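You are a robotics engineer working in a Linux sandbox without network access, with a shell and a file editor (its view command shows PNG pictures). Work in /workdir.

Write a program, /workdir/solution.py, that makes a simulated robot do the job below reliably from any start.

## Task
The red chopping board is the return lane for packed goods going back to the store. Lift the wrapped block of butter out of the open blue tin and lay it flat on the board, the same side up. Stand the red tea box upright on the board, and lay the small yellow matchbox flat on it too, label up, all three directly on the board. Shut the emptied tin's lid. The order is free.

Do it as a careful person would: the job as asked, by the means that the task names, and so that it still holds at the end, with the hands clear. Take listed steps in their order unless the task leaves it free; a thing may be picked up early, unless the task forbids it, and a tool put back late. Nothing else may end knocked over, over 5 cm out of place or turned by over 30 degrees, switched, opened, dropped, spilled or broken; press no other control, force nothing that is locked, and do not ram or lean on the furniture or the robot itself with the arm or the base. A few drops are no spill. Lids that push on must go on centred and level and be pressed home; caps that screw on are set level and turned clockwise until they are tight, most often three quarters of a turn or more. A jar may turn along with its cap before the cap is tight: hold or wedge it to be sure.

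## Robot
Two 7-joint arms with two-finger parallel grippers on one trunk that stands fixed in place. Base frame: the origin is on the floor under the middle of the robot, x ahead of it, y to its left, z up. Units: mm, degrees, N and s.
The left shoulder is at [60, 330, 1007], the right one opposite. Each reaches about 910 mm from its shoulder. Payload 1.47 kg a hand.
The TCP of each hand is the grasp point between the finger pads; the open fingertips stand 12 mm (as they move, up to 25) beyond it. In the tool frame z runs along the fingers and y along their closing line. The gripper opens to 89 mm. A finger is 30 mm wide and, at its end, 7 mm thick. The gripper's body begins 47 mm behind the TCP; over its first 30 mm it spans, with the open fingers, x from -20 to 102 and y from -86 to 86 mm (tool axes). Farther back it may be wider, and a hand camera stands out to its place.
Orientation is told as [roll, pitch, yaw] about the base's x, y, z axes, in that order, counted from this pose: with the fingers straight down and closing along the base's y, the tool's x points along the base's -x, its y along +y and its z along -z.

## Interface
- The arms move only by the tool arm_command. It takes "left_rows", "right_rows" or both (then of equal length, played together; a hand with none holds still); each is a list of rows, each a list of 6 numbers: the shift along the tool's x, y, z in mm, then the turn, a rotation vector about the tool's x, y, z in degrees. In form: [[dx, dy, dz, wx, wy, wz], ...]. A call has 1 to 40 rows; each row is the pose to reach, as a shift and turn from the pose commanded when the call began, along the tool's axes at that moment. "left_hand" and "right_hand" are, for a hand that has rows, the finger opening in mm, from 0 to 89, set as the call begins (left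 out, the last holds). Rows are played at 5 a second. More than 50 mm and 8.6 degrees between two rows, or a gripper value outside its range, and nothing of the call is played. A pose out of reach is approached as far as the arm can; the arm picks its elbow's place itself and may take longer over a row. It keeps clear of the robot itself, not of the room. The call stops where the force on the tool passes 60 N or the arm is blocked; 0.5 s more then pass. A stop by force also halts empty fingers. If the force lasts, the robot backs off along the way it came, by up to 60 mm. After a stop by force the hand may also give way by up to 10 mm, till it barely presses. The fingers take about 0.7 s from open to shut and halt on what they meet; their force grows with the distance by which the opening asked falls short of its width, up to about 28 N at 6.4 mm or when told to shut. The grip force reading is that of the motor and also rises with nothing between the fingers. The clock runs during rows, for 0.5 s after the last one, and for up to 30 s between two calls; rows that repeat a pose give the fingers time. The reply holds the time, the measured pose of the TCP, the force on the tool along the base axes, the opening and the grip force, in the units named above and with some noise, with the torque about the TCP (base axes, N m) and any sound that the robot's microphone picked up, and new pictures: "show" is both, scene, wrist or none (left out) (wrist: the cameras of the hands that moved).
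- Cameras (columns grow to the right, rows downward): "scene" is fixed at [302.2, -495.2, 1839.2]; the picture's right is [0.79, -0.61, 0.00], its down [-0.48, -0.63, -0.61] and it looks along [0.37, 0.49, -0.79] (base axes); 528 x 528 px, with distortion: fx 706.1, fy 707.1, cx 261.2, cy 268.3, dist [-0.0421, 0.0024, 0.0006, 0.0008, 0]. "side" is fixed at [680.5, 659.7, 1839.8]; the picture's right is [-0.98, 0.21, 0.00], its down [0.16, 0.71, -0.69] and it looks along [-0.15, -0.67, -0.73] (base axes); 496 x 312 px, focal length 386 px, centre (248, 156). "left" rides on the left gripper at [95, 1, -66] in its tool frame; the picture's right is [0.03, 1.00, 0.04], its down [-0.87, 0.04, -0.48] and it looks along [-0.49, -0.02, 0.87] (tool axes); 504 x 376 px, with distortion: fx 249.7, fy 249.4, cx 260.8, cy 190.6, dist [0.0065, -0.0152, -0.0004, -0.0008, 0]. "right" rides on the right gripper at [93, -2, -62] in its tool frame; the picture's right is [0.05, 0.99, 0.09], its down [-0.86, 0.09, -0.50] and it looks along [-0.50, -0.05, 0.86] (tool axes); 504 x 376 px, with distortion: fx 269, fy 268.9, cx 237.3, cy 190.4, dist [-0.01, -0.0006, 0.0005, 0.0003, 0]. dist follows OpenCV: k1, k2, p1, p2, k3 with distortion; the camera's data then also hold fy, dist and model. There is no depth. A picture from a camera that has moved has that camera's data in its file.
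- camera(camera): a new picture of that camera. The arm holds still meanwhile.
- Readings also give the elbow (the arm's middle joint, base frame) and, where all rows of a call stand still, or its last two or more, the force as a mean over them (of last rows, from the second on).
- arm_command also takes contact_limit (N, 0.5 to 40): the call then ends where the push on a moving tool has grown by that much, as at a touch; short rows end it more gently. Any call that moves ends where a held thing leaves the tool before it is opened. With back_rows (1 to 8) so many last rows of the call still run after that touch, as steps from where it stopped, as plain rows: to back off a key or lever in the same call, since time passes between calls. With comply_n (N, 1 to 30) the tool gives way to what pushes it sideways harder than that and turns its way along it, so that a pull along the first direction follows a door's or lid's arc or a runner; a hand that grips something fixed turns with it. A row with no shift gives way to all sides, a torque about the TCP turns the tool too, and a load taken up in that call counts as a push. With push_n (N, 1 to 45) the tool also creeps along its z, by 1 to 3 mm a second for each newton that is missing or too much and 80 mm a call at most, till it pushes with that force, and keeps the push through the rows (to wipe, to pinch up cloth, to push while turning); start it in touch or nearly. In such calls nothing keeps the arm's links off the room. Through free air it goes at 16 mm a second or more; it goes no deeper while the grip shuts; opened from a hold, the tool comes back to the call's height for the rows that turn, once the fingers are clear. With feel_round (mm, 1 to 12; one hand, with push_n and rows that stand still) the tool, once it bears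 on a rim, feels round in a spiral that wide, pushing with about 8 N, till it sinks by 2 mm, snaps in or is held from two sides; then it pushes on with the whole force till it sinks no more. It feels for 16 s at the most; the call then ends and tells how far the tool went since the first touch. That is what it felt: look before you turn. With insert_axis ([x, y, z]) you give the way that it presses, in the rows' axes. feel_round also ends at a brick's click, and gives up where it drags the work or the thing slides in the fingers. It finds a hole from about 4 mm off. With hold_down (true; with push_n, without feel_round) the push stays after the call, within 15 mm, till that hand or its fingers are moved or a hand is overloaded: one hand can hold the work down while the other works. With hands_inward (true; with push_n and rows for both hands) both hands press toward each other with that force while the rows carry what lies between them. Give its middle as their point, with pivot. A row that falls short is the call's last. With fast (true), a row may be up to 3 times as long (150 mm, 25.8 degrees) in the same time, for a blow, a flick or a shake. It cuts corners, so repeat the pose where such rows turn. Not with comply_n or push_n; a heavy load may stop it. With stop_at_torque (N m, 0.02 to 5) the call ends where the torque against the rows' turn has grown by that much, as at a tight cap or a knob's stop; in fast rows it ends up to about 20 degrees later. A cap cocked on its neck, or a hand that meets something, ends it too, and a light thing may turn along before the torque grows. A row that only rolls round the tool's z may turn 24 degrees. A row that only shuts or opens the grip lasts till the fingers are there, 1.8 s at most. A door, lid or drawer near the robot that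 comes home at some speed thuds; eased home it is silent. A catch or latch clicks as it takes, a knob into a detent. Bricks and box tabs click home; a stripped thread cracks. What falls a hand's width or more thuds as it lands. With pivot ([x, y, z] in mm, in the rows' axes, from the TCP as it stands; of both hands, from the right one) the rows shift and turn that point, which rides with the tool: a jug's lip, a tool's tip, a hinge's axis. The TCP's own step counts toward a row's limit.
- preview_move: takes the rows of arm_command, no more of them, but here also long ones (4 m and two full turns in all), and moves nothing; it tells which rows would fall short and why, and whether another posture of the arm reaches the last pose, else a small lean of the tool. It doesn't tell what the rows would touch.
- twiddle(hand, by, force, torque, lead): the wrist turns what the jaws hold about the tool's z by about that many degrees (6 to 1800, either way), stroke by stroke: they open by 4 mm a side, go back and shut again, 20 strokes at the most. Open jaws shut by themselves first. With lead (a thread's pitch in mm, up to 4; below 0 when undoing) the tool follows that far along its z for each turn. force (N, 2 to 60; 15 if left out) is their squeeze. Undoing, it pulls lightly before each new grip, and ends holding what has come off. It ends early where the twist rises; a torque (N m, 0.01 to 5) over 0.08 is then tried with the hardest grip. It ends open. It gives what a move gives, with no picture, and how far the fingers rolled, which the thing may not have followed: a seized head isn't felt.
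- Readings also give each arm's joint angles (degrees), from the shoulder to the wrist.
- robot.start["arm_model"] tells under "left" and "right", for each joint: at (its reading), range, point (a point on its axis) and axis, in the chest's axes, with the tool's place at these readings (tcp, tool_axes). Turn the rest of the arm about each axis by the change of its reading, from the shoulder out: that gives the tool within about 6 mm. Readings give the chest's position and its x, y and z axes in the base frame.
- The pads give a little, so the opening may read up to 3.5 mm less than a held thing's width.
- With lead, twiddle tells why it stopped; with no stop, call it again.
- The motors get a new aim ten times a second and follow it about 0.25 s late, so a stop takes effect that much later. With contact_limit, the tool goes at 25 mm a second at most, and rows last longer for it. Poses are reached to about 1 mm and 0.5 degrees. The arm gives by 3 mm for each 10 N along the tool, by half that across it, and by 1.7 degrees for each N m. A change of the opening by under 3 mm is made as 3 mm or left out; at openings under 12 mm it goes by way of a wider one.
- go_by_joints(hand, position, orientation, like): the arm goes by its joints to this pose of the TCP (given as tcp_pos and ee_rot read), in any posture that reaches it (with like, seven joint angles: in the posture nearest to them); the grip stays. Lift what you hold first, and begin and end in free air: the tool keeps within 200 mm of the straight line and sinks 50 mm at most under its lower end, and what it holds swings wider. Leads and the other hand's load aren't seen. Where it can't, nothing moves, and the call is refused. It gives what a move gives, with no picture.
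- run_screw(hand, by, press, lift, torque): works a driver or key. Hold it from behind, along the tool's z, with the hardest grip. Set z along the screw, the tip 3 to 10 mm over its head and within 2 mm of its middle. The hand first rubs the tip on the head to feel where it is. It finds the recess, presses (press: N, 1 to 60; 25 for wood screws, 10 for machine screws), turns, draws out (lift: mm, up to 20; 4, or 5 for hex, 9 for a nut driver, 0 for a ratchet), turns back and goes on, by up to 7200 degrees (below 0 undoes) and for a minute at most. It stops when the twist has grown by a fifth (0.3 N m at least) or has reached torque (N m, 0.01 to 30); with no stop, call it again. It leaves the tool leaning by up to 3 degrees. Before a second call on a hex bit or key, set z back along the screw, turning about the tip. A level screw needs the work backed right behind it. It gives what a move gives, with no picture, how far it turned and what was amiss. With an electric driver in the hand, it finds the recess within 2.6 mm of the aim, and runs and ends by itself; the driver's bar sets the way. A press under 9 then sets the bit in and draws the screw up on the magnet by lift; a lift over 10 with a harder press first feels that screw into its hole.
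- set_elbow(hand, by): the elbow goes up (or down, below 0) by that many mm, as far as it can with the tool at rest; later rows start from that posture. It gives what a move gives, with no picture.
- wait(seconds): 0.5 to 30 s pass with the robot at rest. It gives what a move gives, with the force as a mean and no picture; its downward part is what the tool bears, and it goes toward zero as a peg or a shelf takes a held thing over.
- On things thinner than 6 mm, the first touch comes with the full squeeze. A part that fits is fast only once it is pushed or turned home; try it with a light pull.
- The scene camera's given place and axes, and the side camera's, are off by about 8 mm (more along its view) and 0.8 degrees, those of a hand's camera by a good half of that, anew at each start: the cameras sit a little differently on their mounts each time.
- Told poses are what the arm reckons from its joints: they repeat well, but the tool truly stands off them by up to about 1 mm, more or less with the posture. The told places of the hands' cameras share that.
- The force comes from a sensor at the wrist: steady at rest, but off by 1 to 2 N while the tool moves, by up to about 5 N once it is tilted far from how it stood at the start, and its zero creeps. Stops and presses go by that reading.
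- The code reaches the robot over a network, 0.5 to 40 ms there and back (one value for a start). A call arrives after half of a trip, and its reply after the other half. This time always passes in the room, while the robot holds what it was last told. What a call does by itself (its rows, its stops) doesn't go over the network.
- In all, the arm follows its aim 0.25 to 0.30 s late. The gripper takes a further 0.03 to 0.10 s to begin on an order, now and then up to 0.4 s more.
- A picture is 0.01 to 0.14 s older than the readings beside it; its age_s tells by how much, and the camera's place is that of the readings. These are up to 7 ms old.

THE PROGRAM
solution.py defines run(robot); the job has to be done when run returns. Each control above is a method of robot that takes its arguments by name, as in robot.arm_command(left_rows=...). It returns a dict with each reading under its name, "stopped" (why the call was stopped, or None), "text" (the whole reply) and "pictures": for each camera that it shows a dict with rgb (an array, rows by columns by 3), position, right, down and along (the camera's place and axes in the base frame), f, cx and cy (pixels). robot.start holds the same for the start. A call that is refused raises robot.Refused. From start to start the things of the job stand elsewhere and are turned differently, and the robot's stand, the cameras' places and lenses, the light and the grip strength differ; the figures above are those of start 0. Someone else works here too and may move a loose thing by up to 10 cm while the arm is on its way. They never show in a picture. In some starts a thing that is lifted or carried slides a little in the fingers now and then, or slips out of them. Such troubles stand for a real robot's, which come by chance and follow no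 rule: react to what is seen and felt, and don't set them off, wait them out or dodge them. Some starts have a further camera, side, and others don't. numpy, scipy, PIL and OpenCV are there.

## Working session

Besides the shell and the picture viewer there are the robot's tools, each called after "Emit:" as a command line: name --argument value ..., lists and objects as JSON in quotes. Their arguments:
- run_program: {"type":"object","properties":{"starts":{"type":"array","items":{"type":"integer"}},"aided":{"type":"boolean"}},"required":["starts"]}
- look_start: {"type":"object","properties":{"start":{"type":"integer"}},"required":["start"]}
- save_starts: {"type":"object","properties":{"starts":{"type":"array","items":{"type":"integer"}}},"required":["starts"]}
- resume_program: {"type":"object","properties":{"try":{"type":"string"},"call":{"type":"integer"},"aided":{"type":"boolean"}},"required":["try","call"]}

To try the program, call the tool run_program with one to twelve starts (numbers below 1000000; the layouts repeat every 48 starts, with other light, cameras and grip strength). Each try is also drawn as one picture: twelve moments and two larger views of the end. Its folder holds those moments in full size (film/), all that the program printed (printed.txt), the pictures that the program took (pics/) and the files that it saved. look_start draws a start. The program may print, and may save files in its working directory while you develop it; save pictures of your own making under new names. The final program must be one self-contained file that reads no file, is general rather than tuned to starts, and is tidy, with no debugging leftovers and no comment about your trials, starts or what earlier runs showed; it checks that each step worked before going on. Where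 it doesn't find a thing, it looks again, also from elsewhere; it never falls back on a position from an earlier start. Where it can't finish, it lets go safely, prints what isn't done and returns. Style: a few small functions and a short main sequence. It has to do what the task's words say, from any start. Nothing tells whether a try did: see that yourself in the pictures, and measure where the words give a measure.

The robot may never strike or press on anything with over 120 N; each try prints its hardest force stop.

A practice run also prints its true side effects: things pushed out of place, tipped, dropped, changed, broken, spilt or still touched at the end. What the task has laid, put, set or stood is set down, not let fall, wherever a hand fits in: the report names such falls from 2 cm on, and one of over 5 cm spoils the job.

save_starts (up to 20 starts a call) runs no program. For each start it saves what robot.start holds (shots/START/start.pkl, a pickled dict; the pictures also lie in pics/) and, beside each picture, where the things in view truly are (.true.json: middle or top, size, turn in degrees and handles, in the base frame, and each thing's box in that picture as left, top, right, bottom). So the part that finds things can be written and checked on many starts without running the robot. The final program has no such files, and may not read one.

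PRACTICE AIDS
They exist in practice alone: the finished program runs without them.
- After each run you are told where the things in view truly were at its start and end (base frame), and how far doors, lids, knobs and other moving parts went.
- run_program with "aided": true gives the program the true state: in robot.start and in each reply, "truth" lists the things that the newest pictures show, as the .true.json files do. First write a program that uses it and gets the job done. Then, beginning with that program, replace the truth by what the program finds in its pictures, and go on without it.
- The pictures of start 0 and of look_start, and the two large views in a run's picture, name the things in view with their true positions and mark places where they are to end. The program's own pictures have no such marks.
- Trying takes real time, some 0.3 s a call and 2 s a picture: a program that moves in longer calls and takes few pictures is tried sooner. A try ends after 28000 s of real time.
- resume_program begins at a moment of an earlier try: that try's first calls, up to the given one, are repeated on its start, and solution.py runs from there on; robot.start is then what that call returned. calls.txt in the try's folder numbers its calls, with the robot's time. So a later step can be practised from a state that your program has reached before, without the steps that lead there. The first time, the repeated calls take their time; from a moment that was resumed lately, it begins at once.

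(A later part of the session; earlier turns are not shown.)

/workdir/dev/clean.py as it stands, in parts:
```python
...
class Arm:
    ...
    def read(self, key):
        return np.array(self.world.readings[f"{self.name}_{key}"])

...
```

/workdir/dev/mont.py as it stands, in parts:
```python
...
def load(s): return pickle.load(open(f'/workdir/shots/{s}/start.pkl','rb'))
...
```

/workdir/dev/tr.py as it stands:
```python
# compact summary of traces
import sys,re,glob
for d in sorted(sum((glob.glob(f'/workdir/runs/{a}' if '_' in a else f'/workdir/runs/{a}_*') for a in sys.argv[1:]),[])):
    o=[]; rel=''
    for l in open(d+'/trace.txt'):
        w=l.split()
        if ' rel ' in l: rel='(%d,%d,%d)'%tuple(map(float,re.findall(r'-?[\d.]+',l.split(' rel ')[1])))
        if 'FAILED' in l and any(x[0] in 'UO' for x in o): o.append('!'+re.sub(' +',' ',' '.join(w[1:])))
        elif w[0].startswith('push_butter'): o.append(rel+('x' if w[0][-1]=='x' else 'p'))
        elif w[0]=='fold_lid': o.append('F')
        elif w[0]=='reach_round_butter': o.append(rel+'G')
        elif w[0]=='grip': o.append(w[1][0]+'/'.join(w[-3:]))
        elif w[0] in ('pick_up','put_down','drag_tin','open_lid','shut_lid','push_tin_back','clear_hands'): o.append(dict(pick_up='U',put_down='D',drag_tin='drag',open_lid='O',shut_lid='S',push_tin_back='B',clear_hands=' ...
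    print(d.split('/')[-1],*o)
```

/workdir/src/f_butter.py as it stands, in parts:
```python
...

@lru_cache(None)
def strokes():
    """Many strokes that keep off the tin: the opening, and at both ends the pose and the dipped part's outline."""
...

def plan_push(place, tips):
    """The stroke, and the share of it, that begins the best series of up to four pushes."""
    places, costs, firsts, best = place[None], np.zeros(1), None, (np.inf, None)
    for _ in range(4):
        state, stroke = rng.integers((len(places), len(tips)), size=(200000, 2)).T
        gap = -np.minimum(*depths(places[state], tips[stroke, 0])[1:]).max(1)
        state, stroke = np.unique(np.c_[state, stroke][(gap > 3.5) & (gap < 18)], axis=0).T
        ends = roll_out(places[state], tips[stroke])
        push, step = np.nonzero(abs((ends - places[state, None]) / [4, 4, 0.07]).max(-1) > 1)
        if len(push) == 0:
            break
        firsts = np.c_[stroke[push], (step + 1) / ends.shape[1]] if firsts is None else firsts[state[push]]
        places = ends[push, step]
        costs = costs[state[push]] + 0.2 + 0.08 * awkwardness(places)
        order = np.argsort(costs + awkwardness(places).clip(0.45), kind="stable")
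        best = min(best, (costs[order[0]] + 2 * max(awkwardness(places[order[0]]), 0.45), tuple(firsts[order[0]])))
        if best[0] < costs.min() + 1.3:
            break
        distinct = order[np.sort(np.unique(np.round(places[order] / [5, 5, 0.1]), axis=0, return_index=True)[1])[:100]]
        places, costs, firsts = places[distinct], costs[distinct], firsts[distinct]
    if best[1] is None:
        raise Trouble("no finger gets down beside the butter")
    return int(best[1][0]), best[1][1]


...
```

View /tmp/ends.png

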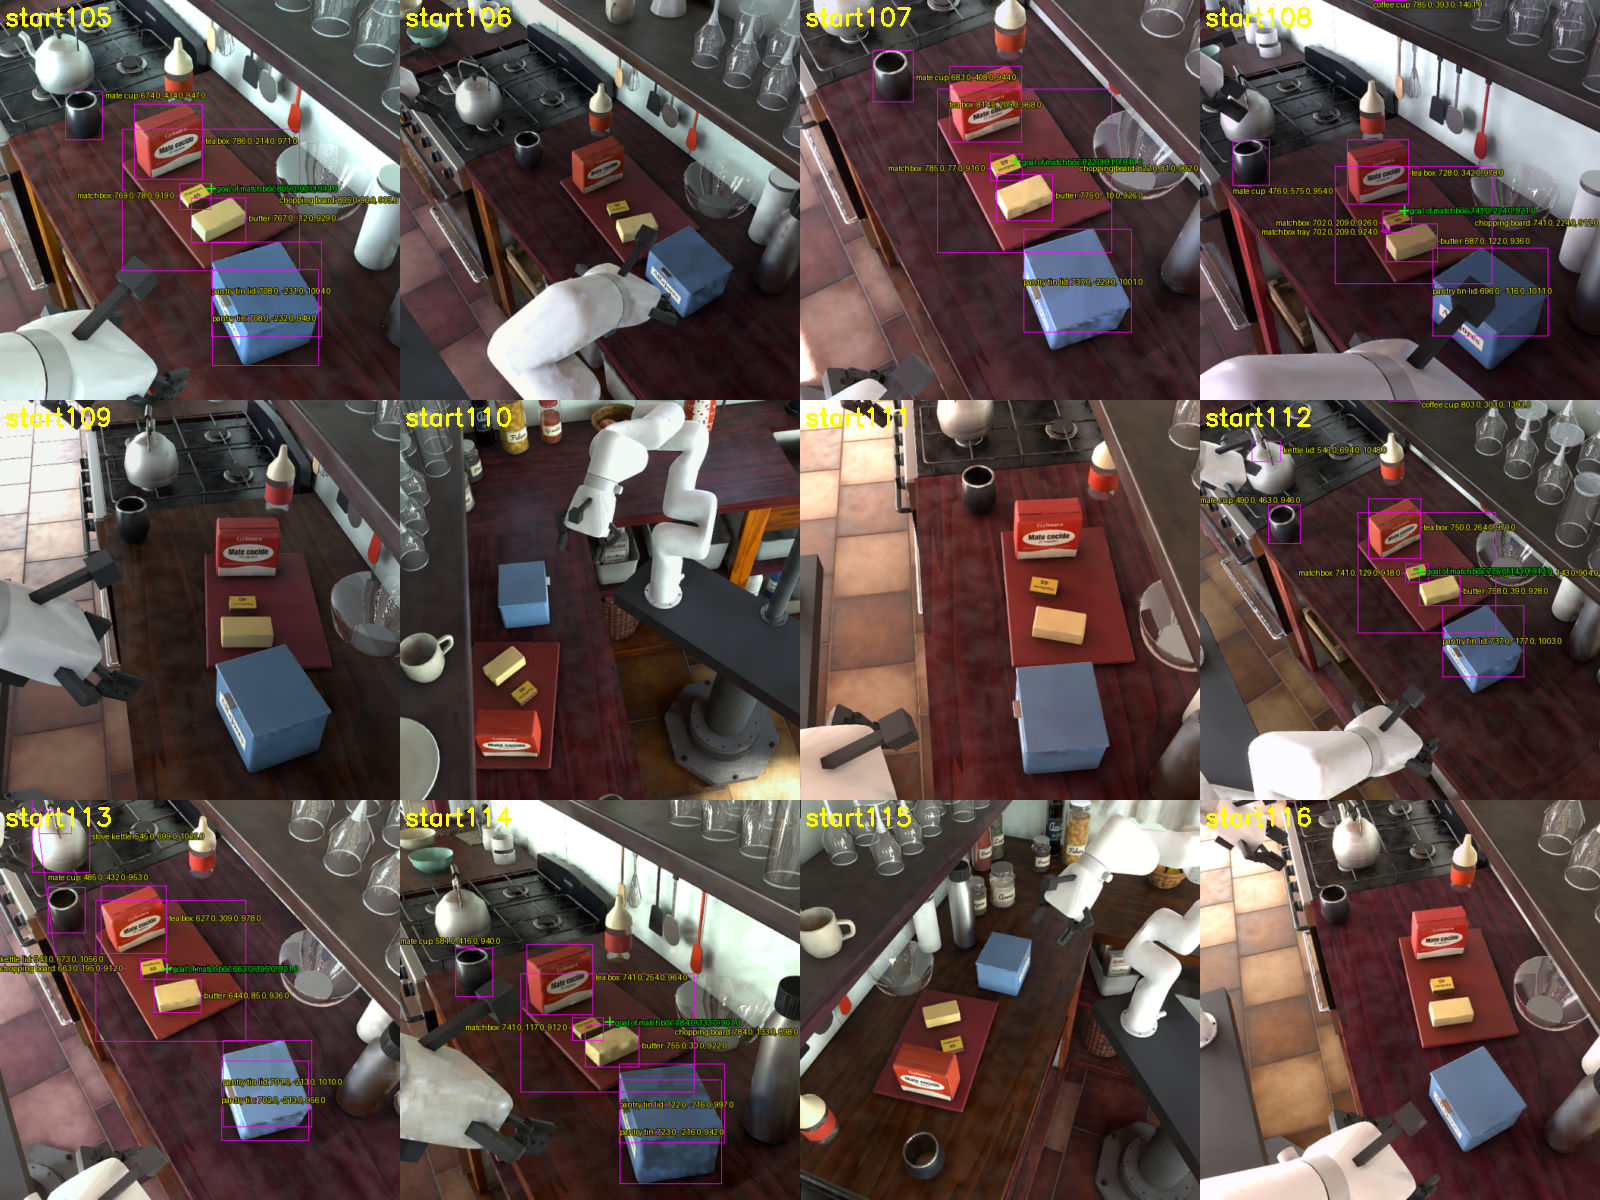

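```bash
cd /workdir && cat > dev/slips.py <<'E'
import pickle,numpy as np,sys,glob,re
np.set_printoptions(precision=0,suppress=True,linewidth=220)
for d in sorted(sum((glob.glob(f'/workdir/runs/{a}' if '_' in a else f'/workdir/runs/{a}_*') for a in sys.argv[1:]),[])):
    try: mv=pickle.load(open(d+'/moves.pkl','rb'))
    except Exception: continue
    for i,(k,r) in enumerate(mv[1:],1):
        p=mv[i-1][1]
        for h in('left','right'):
            moved=np.linalg.norm(np.subtract(r[h+'_tcp_pos'],p[h+'_tcp_pos']))>4
            if moved and p[h+'_gripper_force']>2.5 and p[h+'_grip_width']>30 and (r[h+'_gripper_force']<1.5) and mv[i-2][1][h+'_gripper_force']>2.5:
                print(d.split('/')[-1],k,h,'w',p[h+'_grip_width'],'F',p[h+'_gripper_force'],'->',r[h+'_grip_width'],r[h+'_gripper_force'],np.array(p[h+'_tcp_pos']),np.array(r[h+'_tcp_pos']),'dt %.1f'%(r['time_s']-p['time_s']),(r.get('stopped') or '')[8:50])
E
python dev/slips.py '04?' '05?' '06?' 074 087 088; python - <<'E'
import pickle
log=pickle.load(open('/workdir/runs/088_start108/log.pkl','rb'))
last=None
for i,(n,c,p,tr,K,r) in enumerate(log):
    b=K.get('butter')
    if b and (last is None or b['centre']!=last['centre']): print(i,{k:v for k,v in b.items() if k not in('box','name')}); last=b
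E
```

```text
0 {'centre': [710.0, -97.0, 928.0], 'size': [100.0, 55.0, 36.0], 'yaw': 4.0, 'tilt': 0, 'foot_top_z': [910.0, 946.0]}
19 {'centre': [631.0, -110.0, 928.0], 'size': [100.0, 55.0, 36.0], 'yaw': 4.0, 'tilt': 0, 'foot_top_z': [910.0, 946.0]}
21 {'centre': [636.0, -109.0, 928.0], 'size': [100.0, 55.0, 36.0], 'yaw': 3.0, 'tilt': 0, 'foot_top_z': [910.0, 946.0]}
22 {'centre': [635.0, -114.0, 928.0], 'size': [100.0, 55.0, 36.0], 'yaw': 4.0, 'tilt': 0, 'foot_top_z': [910.0, 946.0]}
23 {'centre': [635.0, -142.0, 928.0], 'size': [100.0, 55.0, 36.0], 'yaw': 0.0, 'tilt': 0, 'foot_top_z': [910.0, 946.0]}
24 {'centre': [635.0, -119.0, 928.0], 'size': [100.0, 55.0, 36.0], 'yaw': -12.0, 'tilt': 0, 'foot_top_z': [910.0, 946.0]}
25 {'centre': [629.0, -144.0, 928.0], 'size': [100.0, 55.0, 36.0], 'yaw': -23.0, 'tilt': 0, 'foot_top_z': [910.0, 946.0]}
26 {'centre': [535.0, 89.0, 924.0], 'size': [100.0, 55.0, 36.0], 'yaw': 91.0, 'tilt': 0, 'foot_top_z': [906.0, 942.0]}
35 {'centre': [568.0, 173.0, 924.0], 'size': [100.0, 55.0, 36.0], 'yaw': 91.0, 'tilt': 0, 'foot_top_z': [906.0, 942.0]}
46 {'centre': [687.0, 122.0, 936.0], 'size': [100.0, 55.0, 36.0], 'yaw': 174.0, 'tilt': 0, 'foot_top_z': [918.0, 954.0]}Traceback (most recent call last):
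  File "/workdir/dev/slips.py", line 9, in <module>
    moved=np.linalg.norm(np.subtract(r[h+'_tcp_pos'],p[h+'_tcp_pos']))>4
                                     ~^^^^^^^^^^^^^^
KeyError: 'left_tcp_pos'
```

```bash
cd /workdir && sed -i "s/    for i,(k,r) in enumerate(mv\[1:\],1):/    mv=[m for m in mv if 'left_tcp_pos' in m[1] and 'left_gripper_force' in m[1]]\n    for i,(k,r) in enumerate(mv[1:],1):/" dev/slips.py && python dev/slips.py '04?' '05?' '06?' 074 087 088
```

```text
042_start11 269 right w 57.5 F 24.4 -> 51.9 0.1 [ 668. -214.  956.] [ 666. -215.  973.] dt 1.0 in row 3 (right hand): the held thing left
042_start11 361 right w 58.4 F 23.2 -> 52.4 0.0 [ 656. -224.  949.] [ 656. -225. 1009.] dt 1.3 in row 5 (right hand): the held thing left
042_start31 48 right w 38.1 F 5.6 -> 34.9 0.1 [ 542. -174.  974.] [ 597. -332.  975.] dt 2.7 in row 10 (right hand): the held thing lef
042_start35 348 left w 46.2 F 4.3 -> 48.1 0.1 [585.  31. 972.] [585.  31. 965.] dt 1.3 in row 4 (left hand): the force on the too
050_start35 238 right w 48.8 F 3.3 -> 47.7 0.0 [ 645. -159.  943.] [ 645. -159.  978.] dt 1.0 in row 3 (right hand): the held thing left
051_start11 154 right w 53.6 F 5.9 -> 50.8 0.0 [ 658. -231. 1061.] [ 617.  -13. 1012.] dt 5.9 in row 24 (right hand): the held thing lef
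051_start18 162 right w 52.9 F 4.9 -> 51.1 0.1 [ 656. -190.  960.] [ 657. -189.  955.] dt 1.4 in row 3 (right hand): the held thing left
052_start48 34 left w 69.2 F 5.3 -> 66.0 0.0 [ 518. -130. 1054.] [ 569.  -37. 1054.] dt 2.0 in row 7 (left hand): the held thing left 
052_start51 37 left w 69.5 F 9.5 -> 67.5 0.0 [ 539.  -22. 1048.] [ 681.   58. 1052.] dt 3.1 in row 10 (left hand): the held thing left
052_start52 39 left w 68.6 F 5.4 -> 65.5 0.1 [ 597. -160. 1063.] [ 692.  212. 1065.] dt 4.8 in row 21 (left hand): the held thing left
052_start52 148 right w 51.9 F 4.6 -> 49.9 0.0 [ 637. -134.  953.] [ 637. -134. 1008.] dt 1.2 in row 4 (right hand): the held thing left
052_start52 233 left w 51.5 F 5.4 -> 48.8 0.1 [590.  53. 945.] [590.  54. 990.] dt 1.6 in row 4 (left hand): the held thing left 
052_start52 282 left w 51.1 F 5.2 -> 48.8 0.1 [577.  53. 945.] [577.  54. 991.] dt 1.3 in row 4 (left hand): the held thing left 
052_start52 331 left w 51.5 F 4.5 -> 49.1 0.1 [569.  55. 945.] [569.  55. 990.] dt 1.6 in row 4 (left hand): the held thing left 
052_start52 380 left w 51.5 F 4.7 -> 49.5 0.1 [560.  54. 945.] [559.  54. 990.] dt 1.3 in row 4 (left hand): the held thing left 
052_start52 429 left w 51.5 F 4.7 -> 49.1 0.0 [558.  54. 945.] [558.  54. 991.] dt 1.4 in row 4 (left hand): the held thing left 
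052_start52 516 left w 51.1 F 4.9 -> 48.8 0.1 [551.  53. 945.] [551.  53. 990.] dt 1.6 in row 4 (left hand): the held thing left 
052_start52 565 left w 51.5 F 4.2 -> 49.5 0.1 [537.  53. 945.] [537.  52. 991.] dt 1.4 in row 4 (left hand): the held thing left 
052_start52 617 left w 51.5 F 4.8 -> 49.1 0.0 [534.  54. 946.] [534.  53. 992.] dt 1.4 in row 4 (left hand): the held thing left 
059_start51 8 right w 64.0 F 10.3 -> 60.5 0.0 [ 602. -285. 1000.] [ 601. -285. 1030.] dt 1.4 
060_start52 40 left w 65.9 F 7.9 -> 63.6 0.0 [ 596. -161. 1062.] [ 609.  -56. 1062.] dt 1.9 in row 6 (left hand): the held thing left 
060_start52 136 right w 50.3 F 13.3 -> 47.2 0.1 [ 636. -132.  952.] [ 636. -133. 1067.] dt 2.2 in row 8 (right hand): the held thing left
062_start51 26 right w 44.4 F 4.8 -> 42.5 0.0 [ 630. -282. 1114.] [ 629. -283. 1101.] dt 1.1 
063_start72 47 left w 38.0 F 16.1 -> 34.5 0.0 [561. 336. 982.] [630. 152. 980.] dt 3.0 in row 11 (left hand): the held thing left
063_start72 75 left w 38.0 F 16.4 -> 34.5 0.1 [615. 185. 938.] [615. 184. 982.] dt 1.4 in row 4 (left hand): the held thing left 
063_start72 104 left w 38.0 F 17.1 -> 34.5 0.0 [612. 182. 937.] [612. 182. 982.] dt 1.1 in row 4 (left hand): the held thing left 
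063_start72 186 right w 50.5 F 10.4 -> 46.5 0.0 [574.   9. 985.] [569.  -1. 985.] dt 0.9 in row 2 (right hand): the held thing left
063_start75 92 right w 49.9 F 9.8 -> 47.1 0.1 [ 628. -136.  959.] [ 628. -135. 1032.] dt 1.7 in row 6 (right hand): the held thing left
063_start77 66 left w 38.0 F 16.6 -> 34.4 0.2 [606.  46. 981.] [732.  79. 980.] dt 2.4 in row 8 (left hand): the held thing left 
063_start81 230 right w 44.5 F 6.7 -> 42.2 0.1 [ 667. -180. 1118.] [ 667. -182. 1100.] dt 1.4 
074_start53 161 left w 51.6 F 8.4 -> 46.8 0.1 [535.  28. 975.] [586.  19. 975.] dt 2.0 in row 6 (left hand): the held thing left 
074_start53 194 left w 51.6 F 9.1 -> 46.8 0.1 [555.  25. 975.] [605.  17. 976.] dt 2.2 in row 6 (left hand): the held thing left 
074_start59 313 right w 49.6 F 5.3 -> 47.1 0.0 [614.  -1. 982.] [761. -17. 982.] dt 3.2 in row 10 (right hand): the held thing lef
074_start66 33 left w 68.6 F 4.6 -> 66.7 0.0 [ 564. -123. 1038.] [ 647.   46. 1038.] dt 3.3 in row 11 (left hand): the held thing left
074_start67 173 right w 51.5 F 9.4 -> 49.1 0.0 [ 511. -329.  940.] [ 511. -329.  986.] dt 1.7 in row 4 (right hand): the held thing left
074_start73 89 right w 51.6 F 10.0 -> 49.5 0.0 [ 634. -270.  948.] [ 634. -270. 1022.] dt 1.4 in row 6 (right hand): the held thing left
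074_start79 259 right w 43.5 F 4.2 -> 41.7 0.1 [ 324. -639. 1118.] [ 324. -641. 1108.] dt 1.2 
087_start100 132 right w 44.1 F 5.0 -> 42.1 0.0 [ 654. -161. 1124.] [ 654. -162. 1112.] dt 2.0 
087_start80 108 right w 49.2 F 7.4 -> 46.8 0.1 [ 553.   42. 1036.] [ 542.   94. 1008.] dt 2.3 in row 10 (right hand): the held thing lef
087_start96 138 left w 53.3 F 11.4 -> 48.5 0.0 [543.  32. 942.] [543.  32. 969.] dt 1.4 in row 2 (left hand): the held thing left 
087_start96 170 left w 52.9 F 12.5 -> 54.4 0.9 [540.  34. 941.] [541.  34. 969.] dt 1.0 
088_start107 191 right w 50.5 F 9.3 -> 46.9 0.4 [ 581.  -46. 1017.] [624.  16. 957.] dt 3.7 in row 14 (right hand): the held thing lef
088_start107 226 left w 50.5 F 10.6 -> 47.2 0.0 [625.  22. 964.] [690.   6. 966.] dt 2.9 in row 8 (left hand): the held thing left 
088_start108 143 right w 53.8 F 13.4 -> 49.6 0.1 [ 536.    1. 1046.] [540.  94. 967.] dt 4.5 in row 16 (right hand): the held thing lef
088_start111 126 right w 50.7 F 8.6 -> 46.8 0.0 [ 587. -180. 1059.] [520.   6. 981.] dt 4.4 in row 18 (right hand): the held thing lef
088_start111 160 left w 50.7 F 9.9 -> 52.0 0.8 [533.  -3. 937.] [533.  -3. 965.] dt 1.0 
088_start113 134 right w 43.2 F 5.2 -> 41.3 0.0 [ 661. -251. 1125.] [ 661. -251. 1115.] dt 1.1 
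```

```bash
cd /workdir && cat > /tmp/patch1.py <<'E'
import re
_s=open('/workdir/src/f_butter.py').read()
_f=_s[_s.index('@lru_cache(None)\ndef strokes'):_s.index('def plan_push')].replace('1500','6000')
exec(_f)
E
nohup python dev/t13.py 150 /tmp/patch1.py > /tmp/t13a.txt 2>&1 &
echo started
```

```text
started
```

Emit:
run_program --starts '[117,118,119,120,121,122,123,124,125,126,127,128]' --aided true

```text
start 117: the program ran to its end; ended at 414 s after 198 calls; force stops 0; side effects: red board was pushed out of place; picture: runs/089_start117/film.png
truly, at the start (base frame, mm): butter middle [671.0, -153.0, 925.0], turned 151.0 degrees; chopping board middle [731.0, 184.0, 909.0], turned 168.0 degrees; tea box middle [506.0, -167.0, 963.0], turned 105.0 degrees; matchbox middle [548.0, 399.0, 911.0], turned 177.0 degrees; pantry tin lid middle [748.0, -141.0, 1070.0], turned to 99.5 degrees (shut 0.0, open 105.0)
truly, at the end (base frame, mm): 
truly, parts that move: pantry tin lid turns from 0 (shut) to 105 (open) degrees: 99.5 at the start, -0 to 101.7 on the way, -0 at the end; matchbox tray slides from 0 (shut) to 38 (open) mm: 0 at the start, 0 to 0 on the way, 0 at the end; gas cooker oven knob turns from 0 (shut) to 210 (open) degrees: 0 at the start, 0 to 0 on the way, 0 at the end; gas cooker small ring knob turns from 0 (shut) to 160 (open) degrees: 0 at the start, 0 to 0 on the way, 0 at the end
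bring_to_board: the tea box is not to be seen
Done.
t=414 calls 198

start 118: the program ran to its end; ended at 402 s after 185 calls; force stops 0; side effects: none; picture: runs/089_start118/film.png
truly, at the start (base frame, mm): butter middle [693.0, -142.0, 920.0], turned -41.0 degrees; chopping board middle [743.0, 204.0, 904.0], turned -172.0 degrees; tea box middle [509.0, 45.0, 958.0], turned 58.0 degrees; matchbox middle [555.0, 216.0, 906.0], turned -115.0 degrees; pantry tin lid middle [762.0, -141.0, 1066.0], turned to 88.8 degrees (shut 0.0, open 105.0)
truly, at the end (base frame, mm): butter middle [733.0, 96.0, 928.0], turned 174.0 degrees; chopping board middle [743.0, 204.0, 904.0], turned -172.0 degrees; tea box middle [698.0, 319.0, 970.0], turned 9.0 degrees; matchbox middle [703.0, 198.0, 918.0], turned -6.0 degrees; pantry tin lid middle [696.0, -155.0, 1003.0], turned to -0.0 degrees (shut 0.0, open 105.0); mate cup middle [560.0, 535.0, 946.0], turned -165.0 degrees; coffee cup middle [796.0, 349.0, 1393.0], turned -147.0 degrees; matchbox tray middle [703.0, 198.0, 916.0], slid to 0.0 (shut 0.0, open 38.0)
truly, parts that move: pantry tin lid turns from 0 (shut) to 105 (open) degrees: 88.8 at the start, -0 to 101.4 on the way, -0 at the end; matchbox tray slides from 0 (shut) to 38 (open) mm: 0 at the start, 0 to 0 on the way, 0 at the end
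Done.
t=402 calls 185

start 119: the program ran to its end; ended at 444 s after 205 calls; force stops 0; side effects: none; picture: runs/089_start119/film.png
truly, at the start (base frame, mm): butter middle [704.0, -175.0, 928.0], turned -113.0 degrees; chopping board middle [752.0, 172.0, 912.0], turned 176.0 degrees; tea box middle [536.0, -75.0, 966.0], turned 86.0 degrees; matchbox middle [533.0, 302.0, 914.0], turned -7.0 degrees; pantry tin lid middle [772.0, -155.0, 1074.0], turned to 85.0 degrees (shut 0.0, open 105.0)
truly, at the end (base frame, mm): butter middle [718.0, 67.0, 936.0], turned 161.0 degrees; chopping board middle [752.0, 172.0, 912.0], turned 176.0 degrees; tea box middle [735.0, 292.0, 978.0], turned 176.0 degrees; matchbox middle [711.0, 174.0, 926.0], turned -19.0 degrees; pantry tin lid middle [698.0, -165.0, 1011.0], turned to -0.0 degrees (shut 0.0, open 105.0); mate cup middle [547.0, 440.0, 954.0], turned -167.0 degrees; coffee cup middle [804.0, 321.0, 1401.0], turned -148.0 degrees; lid middle [847.0, -277.0, 1188.0], turned 144.0 degrees; pantry tin middle [699.0, -165.0, 956.0], turned -84.0 degrees
truly, parts that move: pantry tin lid turns from 0 (shut) to 105 (open) degrees: 85 at the start, -0 to 101.3 on the way, -0 at the end; matchbox tray slides from 0 (shut) to 38 (open) mm: 0 at the start, 0 to 0 on the way, 0 at the end; gas cooker oven knob turns from 0 (shut) to 210 (open) degrees: -0 at the start, -0 to -0 on the way, -0 at the end
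Done.
t=444 calls 205

start 120: the program ran to its end; ended at 515 s after 229 calls; force stops 0; side effects: none; picture: runs/089_start120/film.png
truly, at the start (base frame, mm): butter middle [685.0, -211.0, 927.0], turned -1.0 degrees; chopping board middle [779.0, 68.0, 911.0], turned 167.0 degrees; tea box middle [484.0, -77.0, 965.0], turned -64.0 degrees; matchbox middle [567.0, 342.0, 913.0], turned 50.0 degrees; pantry tin lid middle [740.0, -251.0, 1073.0], turned to 85.0 degrees (shut 0.0, open 105.0)
truly, at the end (base frame, mm): 
truly, parts that move: pantry tin lid turns from 0 (shut) to 105 (open) degrees: 85 at the start, -0 to 105 on the way, -0 at the end; matchbox tray slides from 0 (shut) to 38 (open) mm: 0 at the start, 0 to 0 on the way, 0 at the end
Done.
t=515 calls 229

start 121: the program ran to its end; ended at 350 s after 166 calls; force stops 1, the hardest at 60 N; side effects: none; picture: runs/089_start121/film.png
truly, at the start (base frame, mm): butter middle [706.0, -290.0, 923.0], turned 117.0 degrees; chopping board middle [788.0, -11.0, 907.0], turned 163.0 degrees; tea box middle [587.0, 175.0, 961.0], turned -88.0 degrees; matchbox middle [728.0, 238.0, 909.0], turned -178.0 degrees; pantry tin lid middle [784.0, -318.0, 1066.0], turned to 104.3 degrees (shut 0.0, open 105.0)
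truly, at the end (base frame, mm): 
truly, parts that move: pantry tin lid turns from 0 (shut) to 105 (open) degrees: 104.3 at the start, -0 to 104.5 on the way, -0 at the end; gas cooker oven knob turns from 0 (shut) to 210 (open) degrees: -0 at the start, -0 to -0 on the way, -0 at the end; matchbox tray slides from 0 (shut) to 38 (open) mm: 0 at the start, 0 to 0 on the way, 0 at the end
Done.
t=350 calls 166

start 122: the program ran to its end; ended at 475 s after 219 calls; force stops 0; side effects: none; picture: runs/089_start122/film.png
truly, at the start (base frame, mm): butter middle [710.0, -228.0, 915.0], turned 7.0 degrees; chopping board middle [781.0, 76.0, 899.0], turned -178.0 degrees; tea box middle [545.0, -177.0, 953.0], turned -4.0 degrees; matchbox middle [515.0, 33.0, 901.0], turned 176.0 degrees; pantry tin lid middle [791.0, -219.0, 1058.0], turned to 102.5 degrees (shut 0.0, open 105.0); matchbox tray middle [515.0, 33.0, 898.0], slid to 0.0 (shut 0.0, open 38.0)
truly, at the end (base frame, mm): 
truly, parts that move: pantry tin lid turns from 0 (shut) to 105 (open) degrees: 102.5 at the start, -0 to 105 on the way, -0 at the end; matchbox tray slides from 0 (shut) to 38 (open) mm: 0 at the start, 0 to 0 on the way, 0 at the end
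Done.
t=475 calls 219

start 123: the program ran to its end; ended at 475 s after 223 calls; force stops 0; side effects: none; picture: runs/089_start123/film.png
truly, at the start (base frame, mm): butter middle [690.0, -121.0, 931.0], turned 39.0 degrees; chopping board middle [752.0, 185.0, 915.0], turned -174.0 degrees; tea box middle [522.0, 140.0, 969.0], turned -116.0 degrees; matchbox middle [562.0, 398.0, 917.0], turned 54.0 degrees; pantry tin lid middle [769.0, -101.0, 1074.0], turned to 102.7 degrees (shut 0.0, open 105.0)
truly, at the end (base frame, mm): butter middle [726.0, 77.0, 939.0], turned -23.0 degrees; chopping board middle [760.0, 188.0, 915.0], turned -172.0 degrees; tea box middle [708.0, 302.0, 981.0], turned 7.0 degrees; matchbox middle [710.0, 181.0, 929.0], turned 157.0 degrees; pantry tin lid middle [679.0, -123.0, 1013.0], turned to -0.0 degrees (shut 0.0, open 105.0); mate cup middle [510.0, 532.0, 956.0], turned -149.0 degrees; coffee cup middle [811.0, 349.0, 1404.0], turned -148.0 degrees; lid middle [856.0, -250.0, 1191.0], turned -148.0 degrees; pantry tin middle [679.0, -123.0, 959.0], turned -76.0 degrees
truly, parts that move: pantry tin lid turns from 0 (shut) to 105 (open) degrees: 102.7 at the start, -0 to 102.9 on the way, -0 at the end; matchbox tray slides from 0 (shut) to 38 (open) mm: 0 at the start, 0 to 0 on the way, 0 at the end; gas cooker oven knob turns from 0 (shut) to 210 (open) degrees: -0 at the start, -0 to -0 on the way, -0 at the end; gas cooker small ring knob turns from 0 (shut) to 160 (open) degrees: -0 at the start, -0 to -0 on the way, -0 at the end
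bring_to_board: stopped in row 7 (left hand): the held thing left the tool; the commanded pose is now the measured one
bring_to_board: the butter is not to be seen
Done.
t=474 calls 223

start 124: the program ran to its end; ended at 520 s after 234 calls; force stops 0; side effects: none; picture: runs/089_start124/film.png
truly, at the start (base frame, mm): butter middle [699.0, -258.0, 921.0], turned -66.0 degrees; chopping board middle [752.0, 104.0, 905.0], turned -178.0 degrees; tea box middle [563.0, -48.0, 959.0], turned -96.0 degrees; matchbox middle [517.0, 82.0, 907.0], turned 1.0 degrees; pantry tin lid middle [749.0, -231.0, 1067.0], turned to 85.0 degrees (shut 0.0, open 105.0); matchbox tray middle [517.0, 82.0, 905.0], slid to 0.0 (shut 0.0, open 38.0)
truly, at the end (base frame, mm): 
truly, parts that move: pantry tin lid turns from 0 (shut) to 105 (open) degrees: 85 at the start, -0 to 101 on the way, -0 at the end; matchbox tray slides from 0 (shut) to 38 (open) mm: 0 at the start, 0 to 0 on the way, 0 at the end
Done.
t=520 calls 234

start 125: the program ran to its end; ended at 451 s after 203 calls; force stops 0; side effects: none; picture: runs/089_start125/film.png
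truly, at the start (base frame, mm): butter middle [768.0, -213.0, 927.0], turned -59.0 degrees; chopping board middle [823.0, 91.0, 911.0], turned 161.0 degrees; tea box middle [572.0, -87.0, 965.0], turned -137.0 degrees; matchbox middle [612.0, 51.0, 913.0], turned 32.0 degrees; pantry tin lid middle [828.0, -229.0, 1072.0], turned to 80.7 degrees (shut 0.0, open 105.0)
truly, at the end (base frame, mm): butter middle [748.0, 2.0, 935.0], turned 160.0 degrees; chopping board middle [823.0, 91.0, 911.0], turned 161.0 degrees; tea box middle [840.0, 209.0, 977.0], turned 160.0 degrees; matchbox middle [777.0, 88.0, 925.0], turned -19.0 degrees; pantry tin lid middle [758.0, -227.0, 1009.0], turned to -0.0 degrees (shut 0.0, open 105.0); mate cup middle [645.0, 461.0, 952.0], turned -166.0 degrees
truly, parts that move: pantry tin lid turns from 0 (shut) to 105 (open) degrees: 80.7 at the start, -0 to 101.8 on the way, -0 at the end; matchbox tray slides from 0 (shut) to 38 (open) mm: 0 at the start, 0 to 0 on the way, 0 at the end; gas cooker oven knob turns from 0 (shut) to 210 (open) degrees: 0 at the start, 0 to 0 on the way, 0 at the end
Done.
t=451 calls 203

start 126: the program ran to its end; ended at 481 s after 221 calls; force stops 0; side effects: none; picture: runs/089_start126/film.png
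truly, at the start (base frame, mm): butter middle [756.0, -269.0, 922.0], turned 9.0 degrees; chopping board middle [793.0, 55.0, 906.0], turned -179.0 degrees; tea box middle [581.0, 5.0, 960.0], turned 105.0 degrees; matchbox middle [551.0, 216.0, 908.0], turned -127.0 degrees; pantry tin lid middle [830.0, -282.0, 1067.0], turned to 96.5 degrees (shut 0.0, open 105.0)
truly, at the end (base frame, mm): butter middle [775.0, -47.0, 930.0], turned -163.0 degrees; chopping board middle [795.0, 54.0, 906.0], turned -179.0 degrees; tea box middle [768.0, 177.0, 972.0], turned -178.0 degrees; matchbox middle [757.0, 42.0, 920.0], turned -163.0 degrees; pantry tin lid middle [753.0, -279.0, 1004.0], turned to -0.0 degrees (shut 0.0, open 105.0); mate cup middle [637.0, 365.0, 947.0], turned -120.0 degrees; kettle lid middle [621.0, 599.0, 1050.0], turned 157.0 degrees; stove kettle middle [636.0, 621.0, 1019.0], turned -123.0 degrees; gas cooker oven knob middle [407.0, 517.0, 834.0], turned to 0.0 degrees (shut 0.0, open 210.0); pantry tin middle [754.0, -279.0, 950.0], turned -92.0 degrees
truly, parts that move: pantry tin lid turns from 0 (shut) to 105 (open) degrees: 96.5 at the start, -0 to 101.9 on the way, -0 at the end; matchbox tray slides from 0 (shut) to 38 (open) mm: 0 at the start, 0 to 0 on the way, 0 at the end; gas cooker oven knob turns from 0 (shut) to 210 (open) degrees: 0 at the start, 0 to 0 on the way, 0 at the end; gas cooker small ring knob turns from 0 (shut) to 160 (open) degrees: 0 at the start, 0 to 0 on the way, 0 at the end
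Done.
t=481 calls 221

start 127: the program ran to its end; ended at 500 s after 228 calls; force stops 0; side effects: none; picture: runs/089_start127/film.png
truly, at the start (base frame, mm): butter middle [374.0, -629.0, 921.0], turned -147.0 degrees; chopping board middle [665.0, -450.0, 905.0], turned 122.0 degrees; tea box middle [360.0, -454.0, 959.0], turned -72.0 degrees; matchbox middle [546.0, -173.0, 907.0], turned 10.0 degrees; pantry tin lid middle [412.0, -693.0, 1066.0], turned to 79.7 degrees (shut 0.0, open 105.0); matchbox tray middle [546.0, -173.0, 905.0], slid to 0.0 (shut 0.0, open 38.0)
truly, at the end (base frame, mm): 
truly, parts that move: pantry tin lid turns from 0 (shut) to 105 (open) degrees: 79.7 at the start, -0 to 103.1 on the way, -0 at the end; matchbox tray slides from 0 (shut) to 38 (open) mm: 0 at the start, 0 to 0 on the way, 0 at the end; gas cooker oven knob turns from 0 (shut) to 210 (open) degrees: -0 at the start, -0 to -0 on the way, -0 at the end
Done.
t=500 calls 228

start 128: the program ran to its end; ended at 463 s after 209 calls; force stops 0; side effects: none; picture: runs/089_start128/film.png
truly, at the start (base frame, mm): butter middle [684.0, -106.0, 915.0], turned 133.0 degrees; chopping board middle [722.0, 245.0, 899.0], turned -177.0 degrees; tea box middle [532.0, -50.0, 953.0], turned 101.0 degrees; matchbox middle [399.0, 517.0, 901.0], turned -49.0 degrees; pantry tin lid middle [746.0, -85.0, 1061.0], turned to 85.0 degrees (shut 0.0, open 105.0)
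truly, at the end (base frame, mm): butter middle [683.0, 136.0, 923.0], turned 3.0 degrees; chopping board middle [722.0, 245.0, 899.0], turned -177.0 degrees; tea box middle [685.0, 361.0, 965.0], turned -177.0 degrees; matchbox middle [676.0, 225.0, 913.0], turned 3.0 degrees; pantry tin lid middle [671.0, -89.0, 998.0], turned to -0.0 degrees (shut 0.0, open 105.0); mate cup middle [512.0, 519.0, 941.0], turned 174.0 degrees; coffee cup middle [764.0, 397.0, 1388.0], turned -143.0 degrees; matchbox tray middle [676.0, 225.0, 911.0], slid to 0.0 (shut 0.0, open 38.0)
truly, parts that move: pantry tin lid turns from 0 (shut) to 105 (open) degrees: 85 at the start, -0 to 101.1 on the way, -0 at the end; matchbox tray slides from 0 (shut) to 38 (open) mm: 0 at the start, 0 to 0 on the way, 0 at the end; gas cooker oven knob turns from 0 (shut) to 210 (open) degrees: 0 at the start, 0 to 0 on the way, 0 at the end; gas cooker small ring knob turns from 0 (shut) to 160 (open) degrees: 0 at the start, 0 to 0 on the way, 0 at the end; gas cooker third ring knob turns from 0 (shut) to 160 (open) degrees: 0 at the start, 0 to 0 on the way, 0 at the end
bring_to_board: the tea box is not to be seen
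Done.
t=463 calls 209
```

```bash
cd /workdir && cat /tmp/t13a.txt; python dev/tr.py 089; cat > dev/boardpos.py <<'E'
import pickle,numpy as np,sys,glob
for d in sorted(sum((glob.glob(f'/workdir/runs/{a}' if '_' in a else f'/workdir/runs/{a}_*') for a in sys.argv[1:]),[])):
    try: log=pickle.load(open(d+'/log.pkl','rb'))
    except Exception: continue
    last=None; o=[]
    for i,(n,c,p,tr,K,r) in enumerate(log):
        L=K.get('chopping board')
        if not L: continue
        v=np.r_[L['centre'][:2],L['yaw']]
        if last is None: home=last=v
        if abs(v-last).max()>1.5: o.append('#%d(%.0f,%.0f,%.0f)'%(i,*(v-home))); last=v
    if o: print(d.split('/')[-1],*o)
E
python dev/boardpos.py 060 063 074 087 088 089; grep -v -e cup -e 'see tin' runs/089_start117/trace.txt | cut -c1-110 | head -90
```

```text
32892
[ 0 26 43 35 24 10  8  0  2  2] mean 2.97 719s
(-8,9,85)(-26,16,-79)x(-26,16,-79)x(-26,16,-79)(-16,16,-70)x(-16,16,-70)(-9,16,-63)(8,18,-46)(-5,2,-40)
(10,-3,90)(-2,-5,85)x(-2,-5,85)(-18,6,75)x(-18,6,75)(-1,6,73)(14,1,61)(0,17,49)(7,14,43)
(21,1,-78)x(21,1,-78)x(21,1,-78)(23,-0,-78)x(23,-0,-78)(23,-10,-76)(23,-16,-75)(12,-15,-65)(-7,-17,-47)(7,-8,-39)
(20,9,-77)(24,9,-75)(24,7,-76)(23,7,-76)(23,7,-76)(23,7,-76)(24,5,-76)(23,-16,-75)(12,-15,-64)(-6,-17,-46)
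089_start117 m35/38.0/17.3 U D t67/69.6/10.1 U !tea box FAILED 0.54 CLEAR57 t67/69.9/9.9 U D drag O (0,-8,-28)G b49/52.5/14.2 D b49/52.5/13.3 U D F S B CLEAR185 CLEAR198
089_start118 m33/38.1/21.4 U D t67/68.9/5.4 U D drag O (-1,12,-52)p (6,17,-45)G b49/52.1/9.3 D b49/51.5/9.7 U D F S B CLEAR170 CLEAR185
089_start119 m33/38.1/20.2 U D t67/68.9/3.2 U D drag O (-9,-11,62)p (6,-16,47)p (3,-11,46)G b49/51.9/7.4 D b47/51.3/9.6 U D F S B CLEAR190 CLEAR205
089_start120 t67/69.6/6.4 U D m35/38.0/17.7 U D drag O (-5,18,22)p (4,-6,24)x (3,-7,24)p (3,-7,24)p drag (3,-3,24)p (-4,13,37)G b47/50.8/10.8 D b47/50.8/10.8 U D F S B CLEAR213 CLEAR229
089_start121 m35/38.0/18.7 U D t67/69.5/5.9 U D drag O (-3,0,-43)G b49/53.6/13.1 D b49/53.2/12.7 U D F S B CLEAR152 CLEAR166
089_start122 t67/69.6/6.4 U D m35/38.0/18.6 U D drag O (0,0,1)p (-1,14,12)p (4,-5,25)p (1,3,32)G b47/50.0/9.5 D b47/49.6/8.5 U D F S B CLEAR205 CLEAR219
089_start123 m35/38.0/18.6 U D t67/69.3/5.7 U D drag O (0,1,25)G b49/52.5/9.5 D b49/52.1/10.1 U CLEAR122 !butter FAILED 0.30 CLEAR147 b49/52.1/10.7 U D F S B CLEAR209 CLEAR223
089_start124 t67/69.2/5.4 U D m35/38.1/18.4 U D drag O (6,-14,-78)p (7,-16,-78)p (-9,-14,-65)p (-2,-13,-61)p (-8,-15,-52)p (3,-7,-38)G b47/50.0/8.7 D b47/50.0/8.6 U D F S B CLEAR219 CLEAR234
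089_start125 t67/69.6/10.2 U D t67/70.0/12.0 U D m35/38.0/18.1 U D drag O (-3,15,-58)p (7,16,-48)p (-1,11,-44)G b49/51.6/13.8 D b49/51.6/13.5 U D F S B CLEAR189 CLEAR203
089_start126 t67/68.8/4.0 U D m35/38.1/17.6 U D drag O (0,10,11)p (5,-7,22)p (4,-5,24)p (4,-4,25)p (4,-2,26)G b47/51.2/9.5 D b47/51.2/10.6 U D F S B CLEAR207 CLEAR221
089_start127 t67/68.9/4.3 U D m35/37.9/18.4 U D drag O (-19,5,89)p (-6,7,-81)p (-18,4,-70)p (-14,5,-67)p (5,15,-49)p (-4,6,-45)G b49/52.1/12.9 D b49/52.1/12.5 U D F S B CLEAR213 CLEAR228
089_start128 CLEAR30 t67/69.5/8.2 U D m33/38.1/20.9 U D drag O (-1,-13,-51)p (6,-8,-44)G b47/49.3/7.8 D b47/49.5/8.2 U D F S B CLEAR195 CLEAR209
063_start64 #81(2,-1,0)
074_start64 #24(2,0,0)
074_start66 #14(4,3,0)
087_start103 #17(2,0,-1)
087_start97 #12(1,2,0)
087_start98 #14(2,1,0)
088_start107 #48(3,0,1)
089_start117 #17(83,-9,-21)
089_start123 #14(2,-1,0) #24(8,3,2)
089_start126 #18(2,-1,0)
   see board #9 s0.89 moved 0 err [ 5.6 -2.9 -3. ] -0.1
   see tea box #10 s0.93 moved 0 err [ 3.1 -4.3 -3. ] -1.2
   see matchbox #11 s0.92 moved 0 err [ 5.9 -1.4 -3. ] -0.5
   see board #11 s1.19 moved 0 err [ 5.4 -3.1 -3. ] -0.0
   see tea box #11 s1.23 moved 0 err [ 3.1 -4.2 -3. ] -1.1
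   see matchbox #11 s1.22 moved 0 err [ 6.  -1.3 -3. ] -0.5
   see butter #11 s0.66 moved 0 err [ 5.7 -5.7 -3. ] 4.2 BAD rel [  3. -23.] -25
   see board #11 s1.19 moved 4 err [ 3.8 -2.4  0.3] -0.0
   see tea box #11 s1.23 moved 4 err [ 1.6 -3.   0.3] -1.2
   see matchbox #11 s1.22 moved 3 err [ 5.1 -1.8  0.3] -0.5
   see butter #11 s0.96 moved 4 err [ 4.  -4.6  0.3] 4.3 rel [  4.1 -22. ] -25
touch_board t=55 call 21
   see matchbox #12 s1.22 moved 4 err [ 1.1 -0.8  0.3] -0.6
   see matchbox #13 s1.20 moved 1 err [ 0.4 -0.4  0.3] -0.6
   grip matchbox 35 38.0 17.3
pick_up matchbox t=83 call 32
   see matchbox #14 s1.22 moved 1 err [ 1.  -0.4  0.3] -0.1
put_down left matchbox t=95 call 39
   see tea box #15 s1.20 moved 4 err [ 0.3 -0.3  0.3] -0.1
   see tea box #16 s0.69 moved 3 err [-1.6 -0.5  0.3] 1.0
   grip tea box 67 69.6 10.1
pick_up tea box t=113 call 49
   see tea box FAILED 0.54
clear_hands t=131 call 57
   see board #23 s0.83 moved 163 err [ 4.  -2.1  0.3] -0.6
   see tea box #24 s0.93 moved 75 err [ 2.5 -1.3  0.3] -0.7
   see matchbox #25 s0.93 moved 102 err [ 4.9 -3.4  0.3] 0.3
   see board #25 s1.12 moved 1 err [ 3.4 -2.6  0.3] -0.6
   see tea box #25 s1.19 moved 0 err [ 2.4 -1.3  0.3] -0.8
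   see matchbox #25 s1.21 moved 0 err [ 5.2 -3.6  0.3] 0.1
   see butter #25 s0.77 moved 9 err [1.9 4.2 0.3] 4.6 rel [ 1.3 -7.3] -24
   see tea box #26 s0.74 moved 67 err [-0.9  0.9  0.3] -2.1
   see tea box #27 s1.17 moved 2 err [-1.4  1.2  0.3] -0.7
   see tea box #28 s0.66 moved 2 err [-1.7  1.1  0.3] 0.5
   grip tea box 67 69.9 9.9
pick_up tea box t=180 call 82
   see tea box #29 s1.09 moved 2 err [0.4 0.4 0.3] -0.1
put_down left tea box t=190 call 89
   see butter #30 s1.20 moved 6 err [-0.6  2.   0.3] 1.8 rel [  1.3 -11.5] -27
drag_tin right t=213 call 99
   see butter #31 s1.20 moved 5 err [-0.2  1.5  0.3] 0.5 rel [ 0.3 -8.6] -28
open_lid right t=231 call 108
   see butter #32 s1.21 moved 0 err [-0.1  1.7  0.3] 0.5 rel [ 0.3 -8.3] -28
reach_round_butter right t=256 call 118
   grip butter 49 52.5 14.2
lift_butter t=264 call 123
   see butter #33 s1.23 moved 3 err [1.3 0.9 0.3] -0.2
put_down right butter t=280 call 131
   see butter #34 s1.24 moved 2 err [-0.3 -0.4  0.3] -0.5
   see butter #35 s1.00 moved 1 err [ 0.1 -0.2  0.3] -0.6
   grip butter 49 52.5 13.3
pick_up butter t=308 call 145
   see butter #36 s1.23 moved 1 err [ 0.8 -0.5  0.3] -0.5
put_down left butter t=320 call 152
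fold_lid right t=354 call 168
   heard click
shut_lid t=383 call 182
push_tin_back t=384 call 184
clear_hands t=387 call 185
   see board #45 s1.11 moved 4 err [ 4.9 -0.9  0.3] -0.1
   see tea box #46 s1.18 moved 4 err [ 2.2 -2.6  0.3] -0.5
   see matchbox #47 s1.21 moved 0 err [ 4.9 -3.6  0.3] 0.1
   see board #47 s1.12 moved 5 err [ 3.4 -2.8  0.3] -0.9
   see tea box #47 s1.19 moved 1 err [ 2.6 -3.   0.3] -0.7
   see matchbox #47 s1.21 moved 0 err [ 4.9 -3.6  0.3] 0.0
   see butter #47 s1.23 moved 2 err [ 1.5 -2.2  0.3] -0.3
clear_hands t=414 call 198
```

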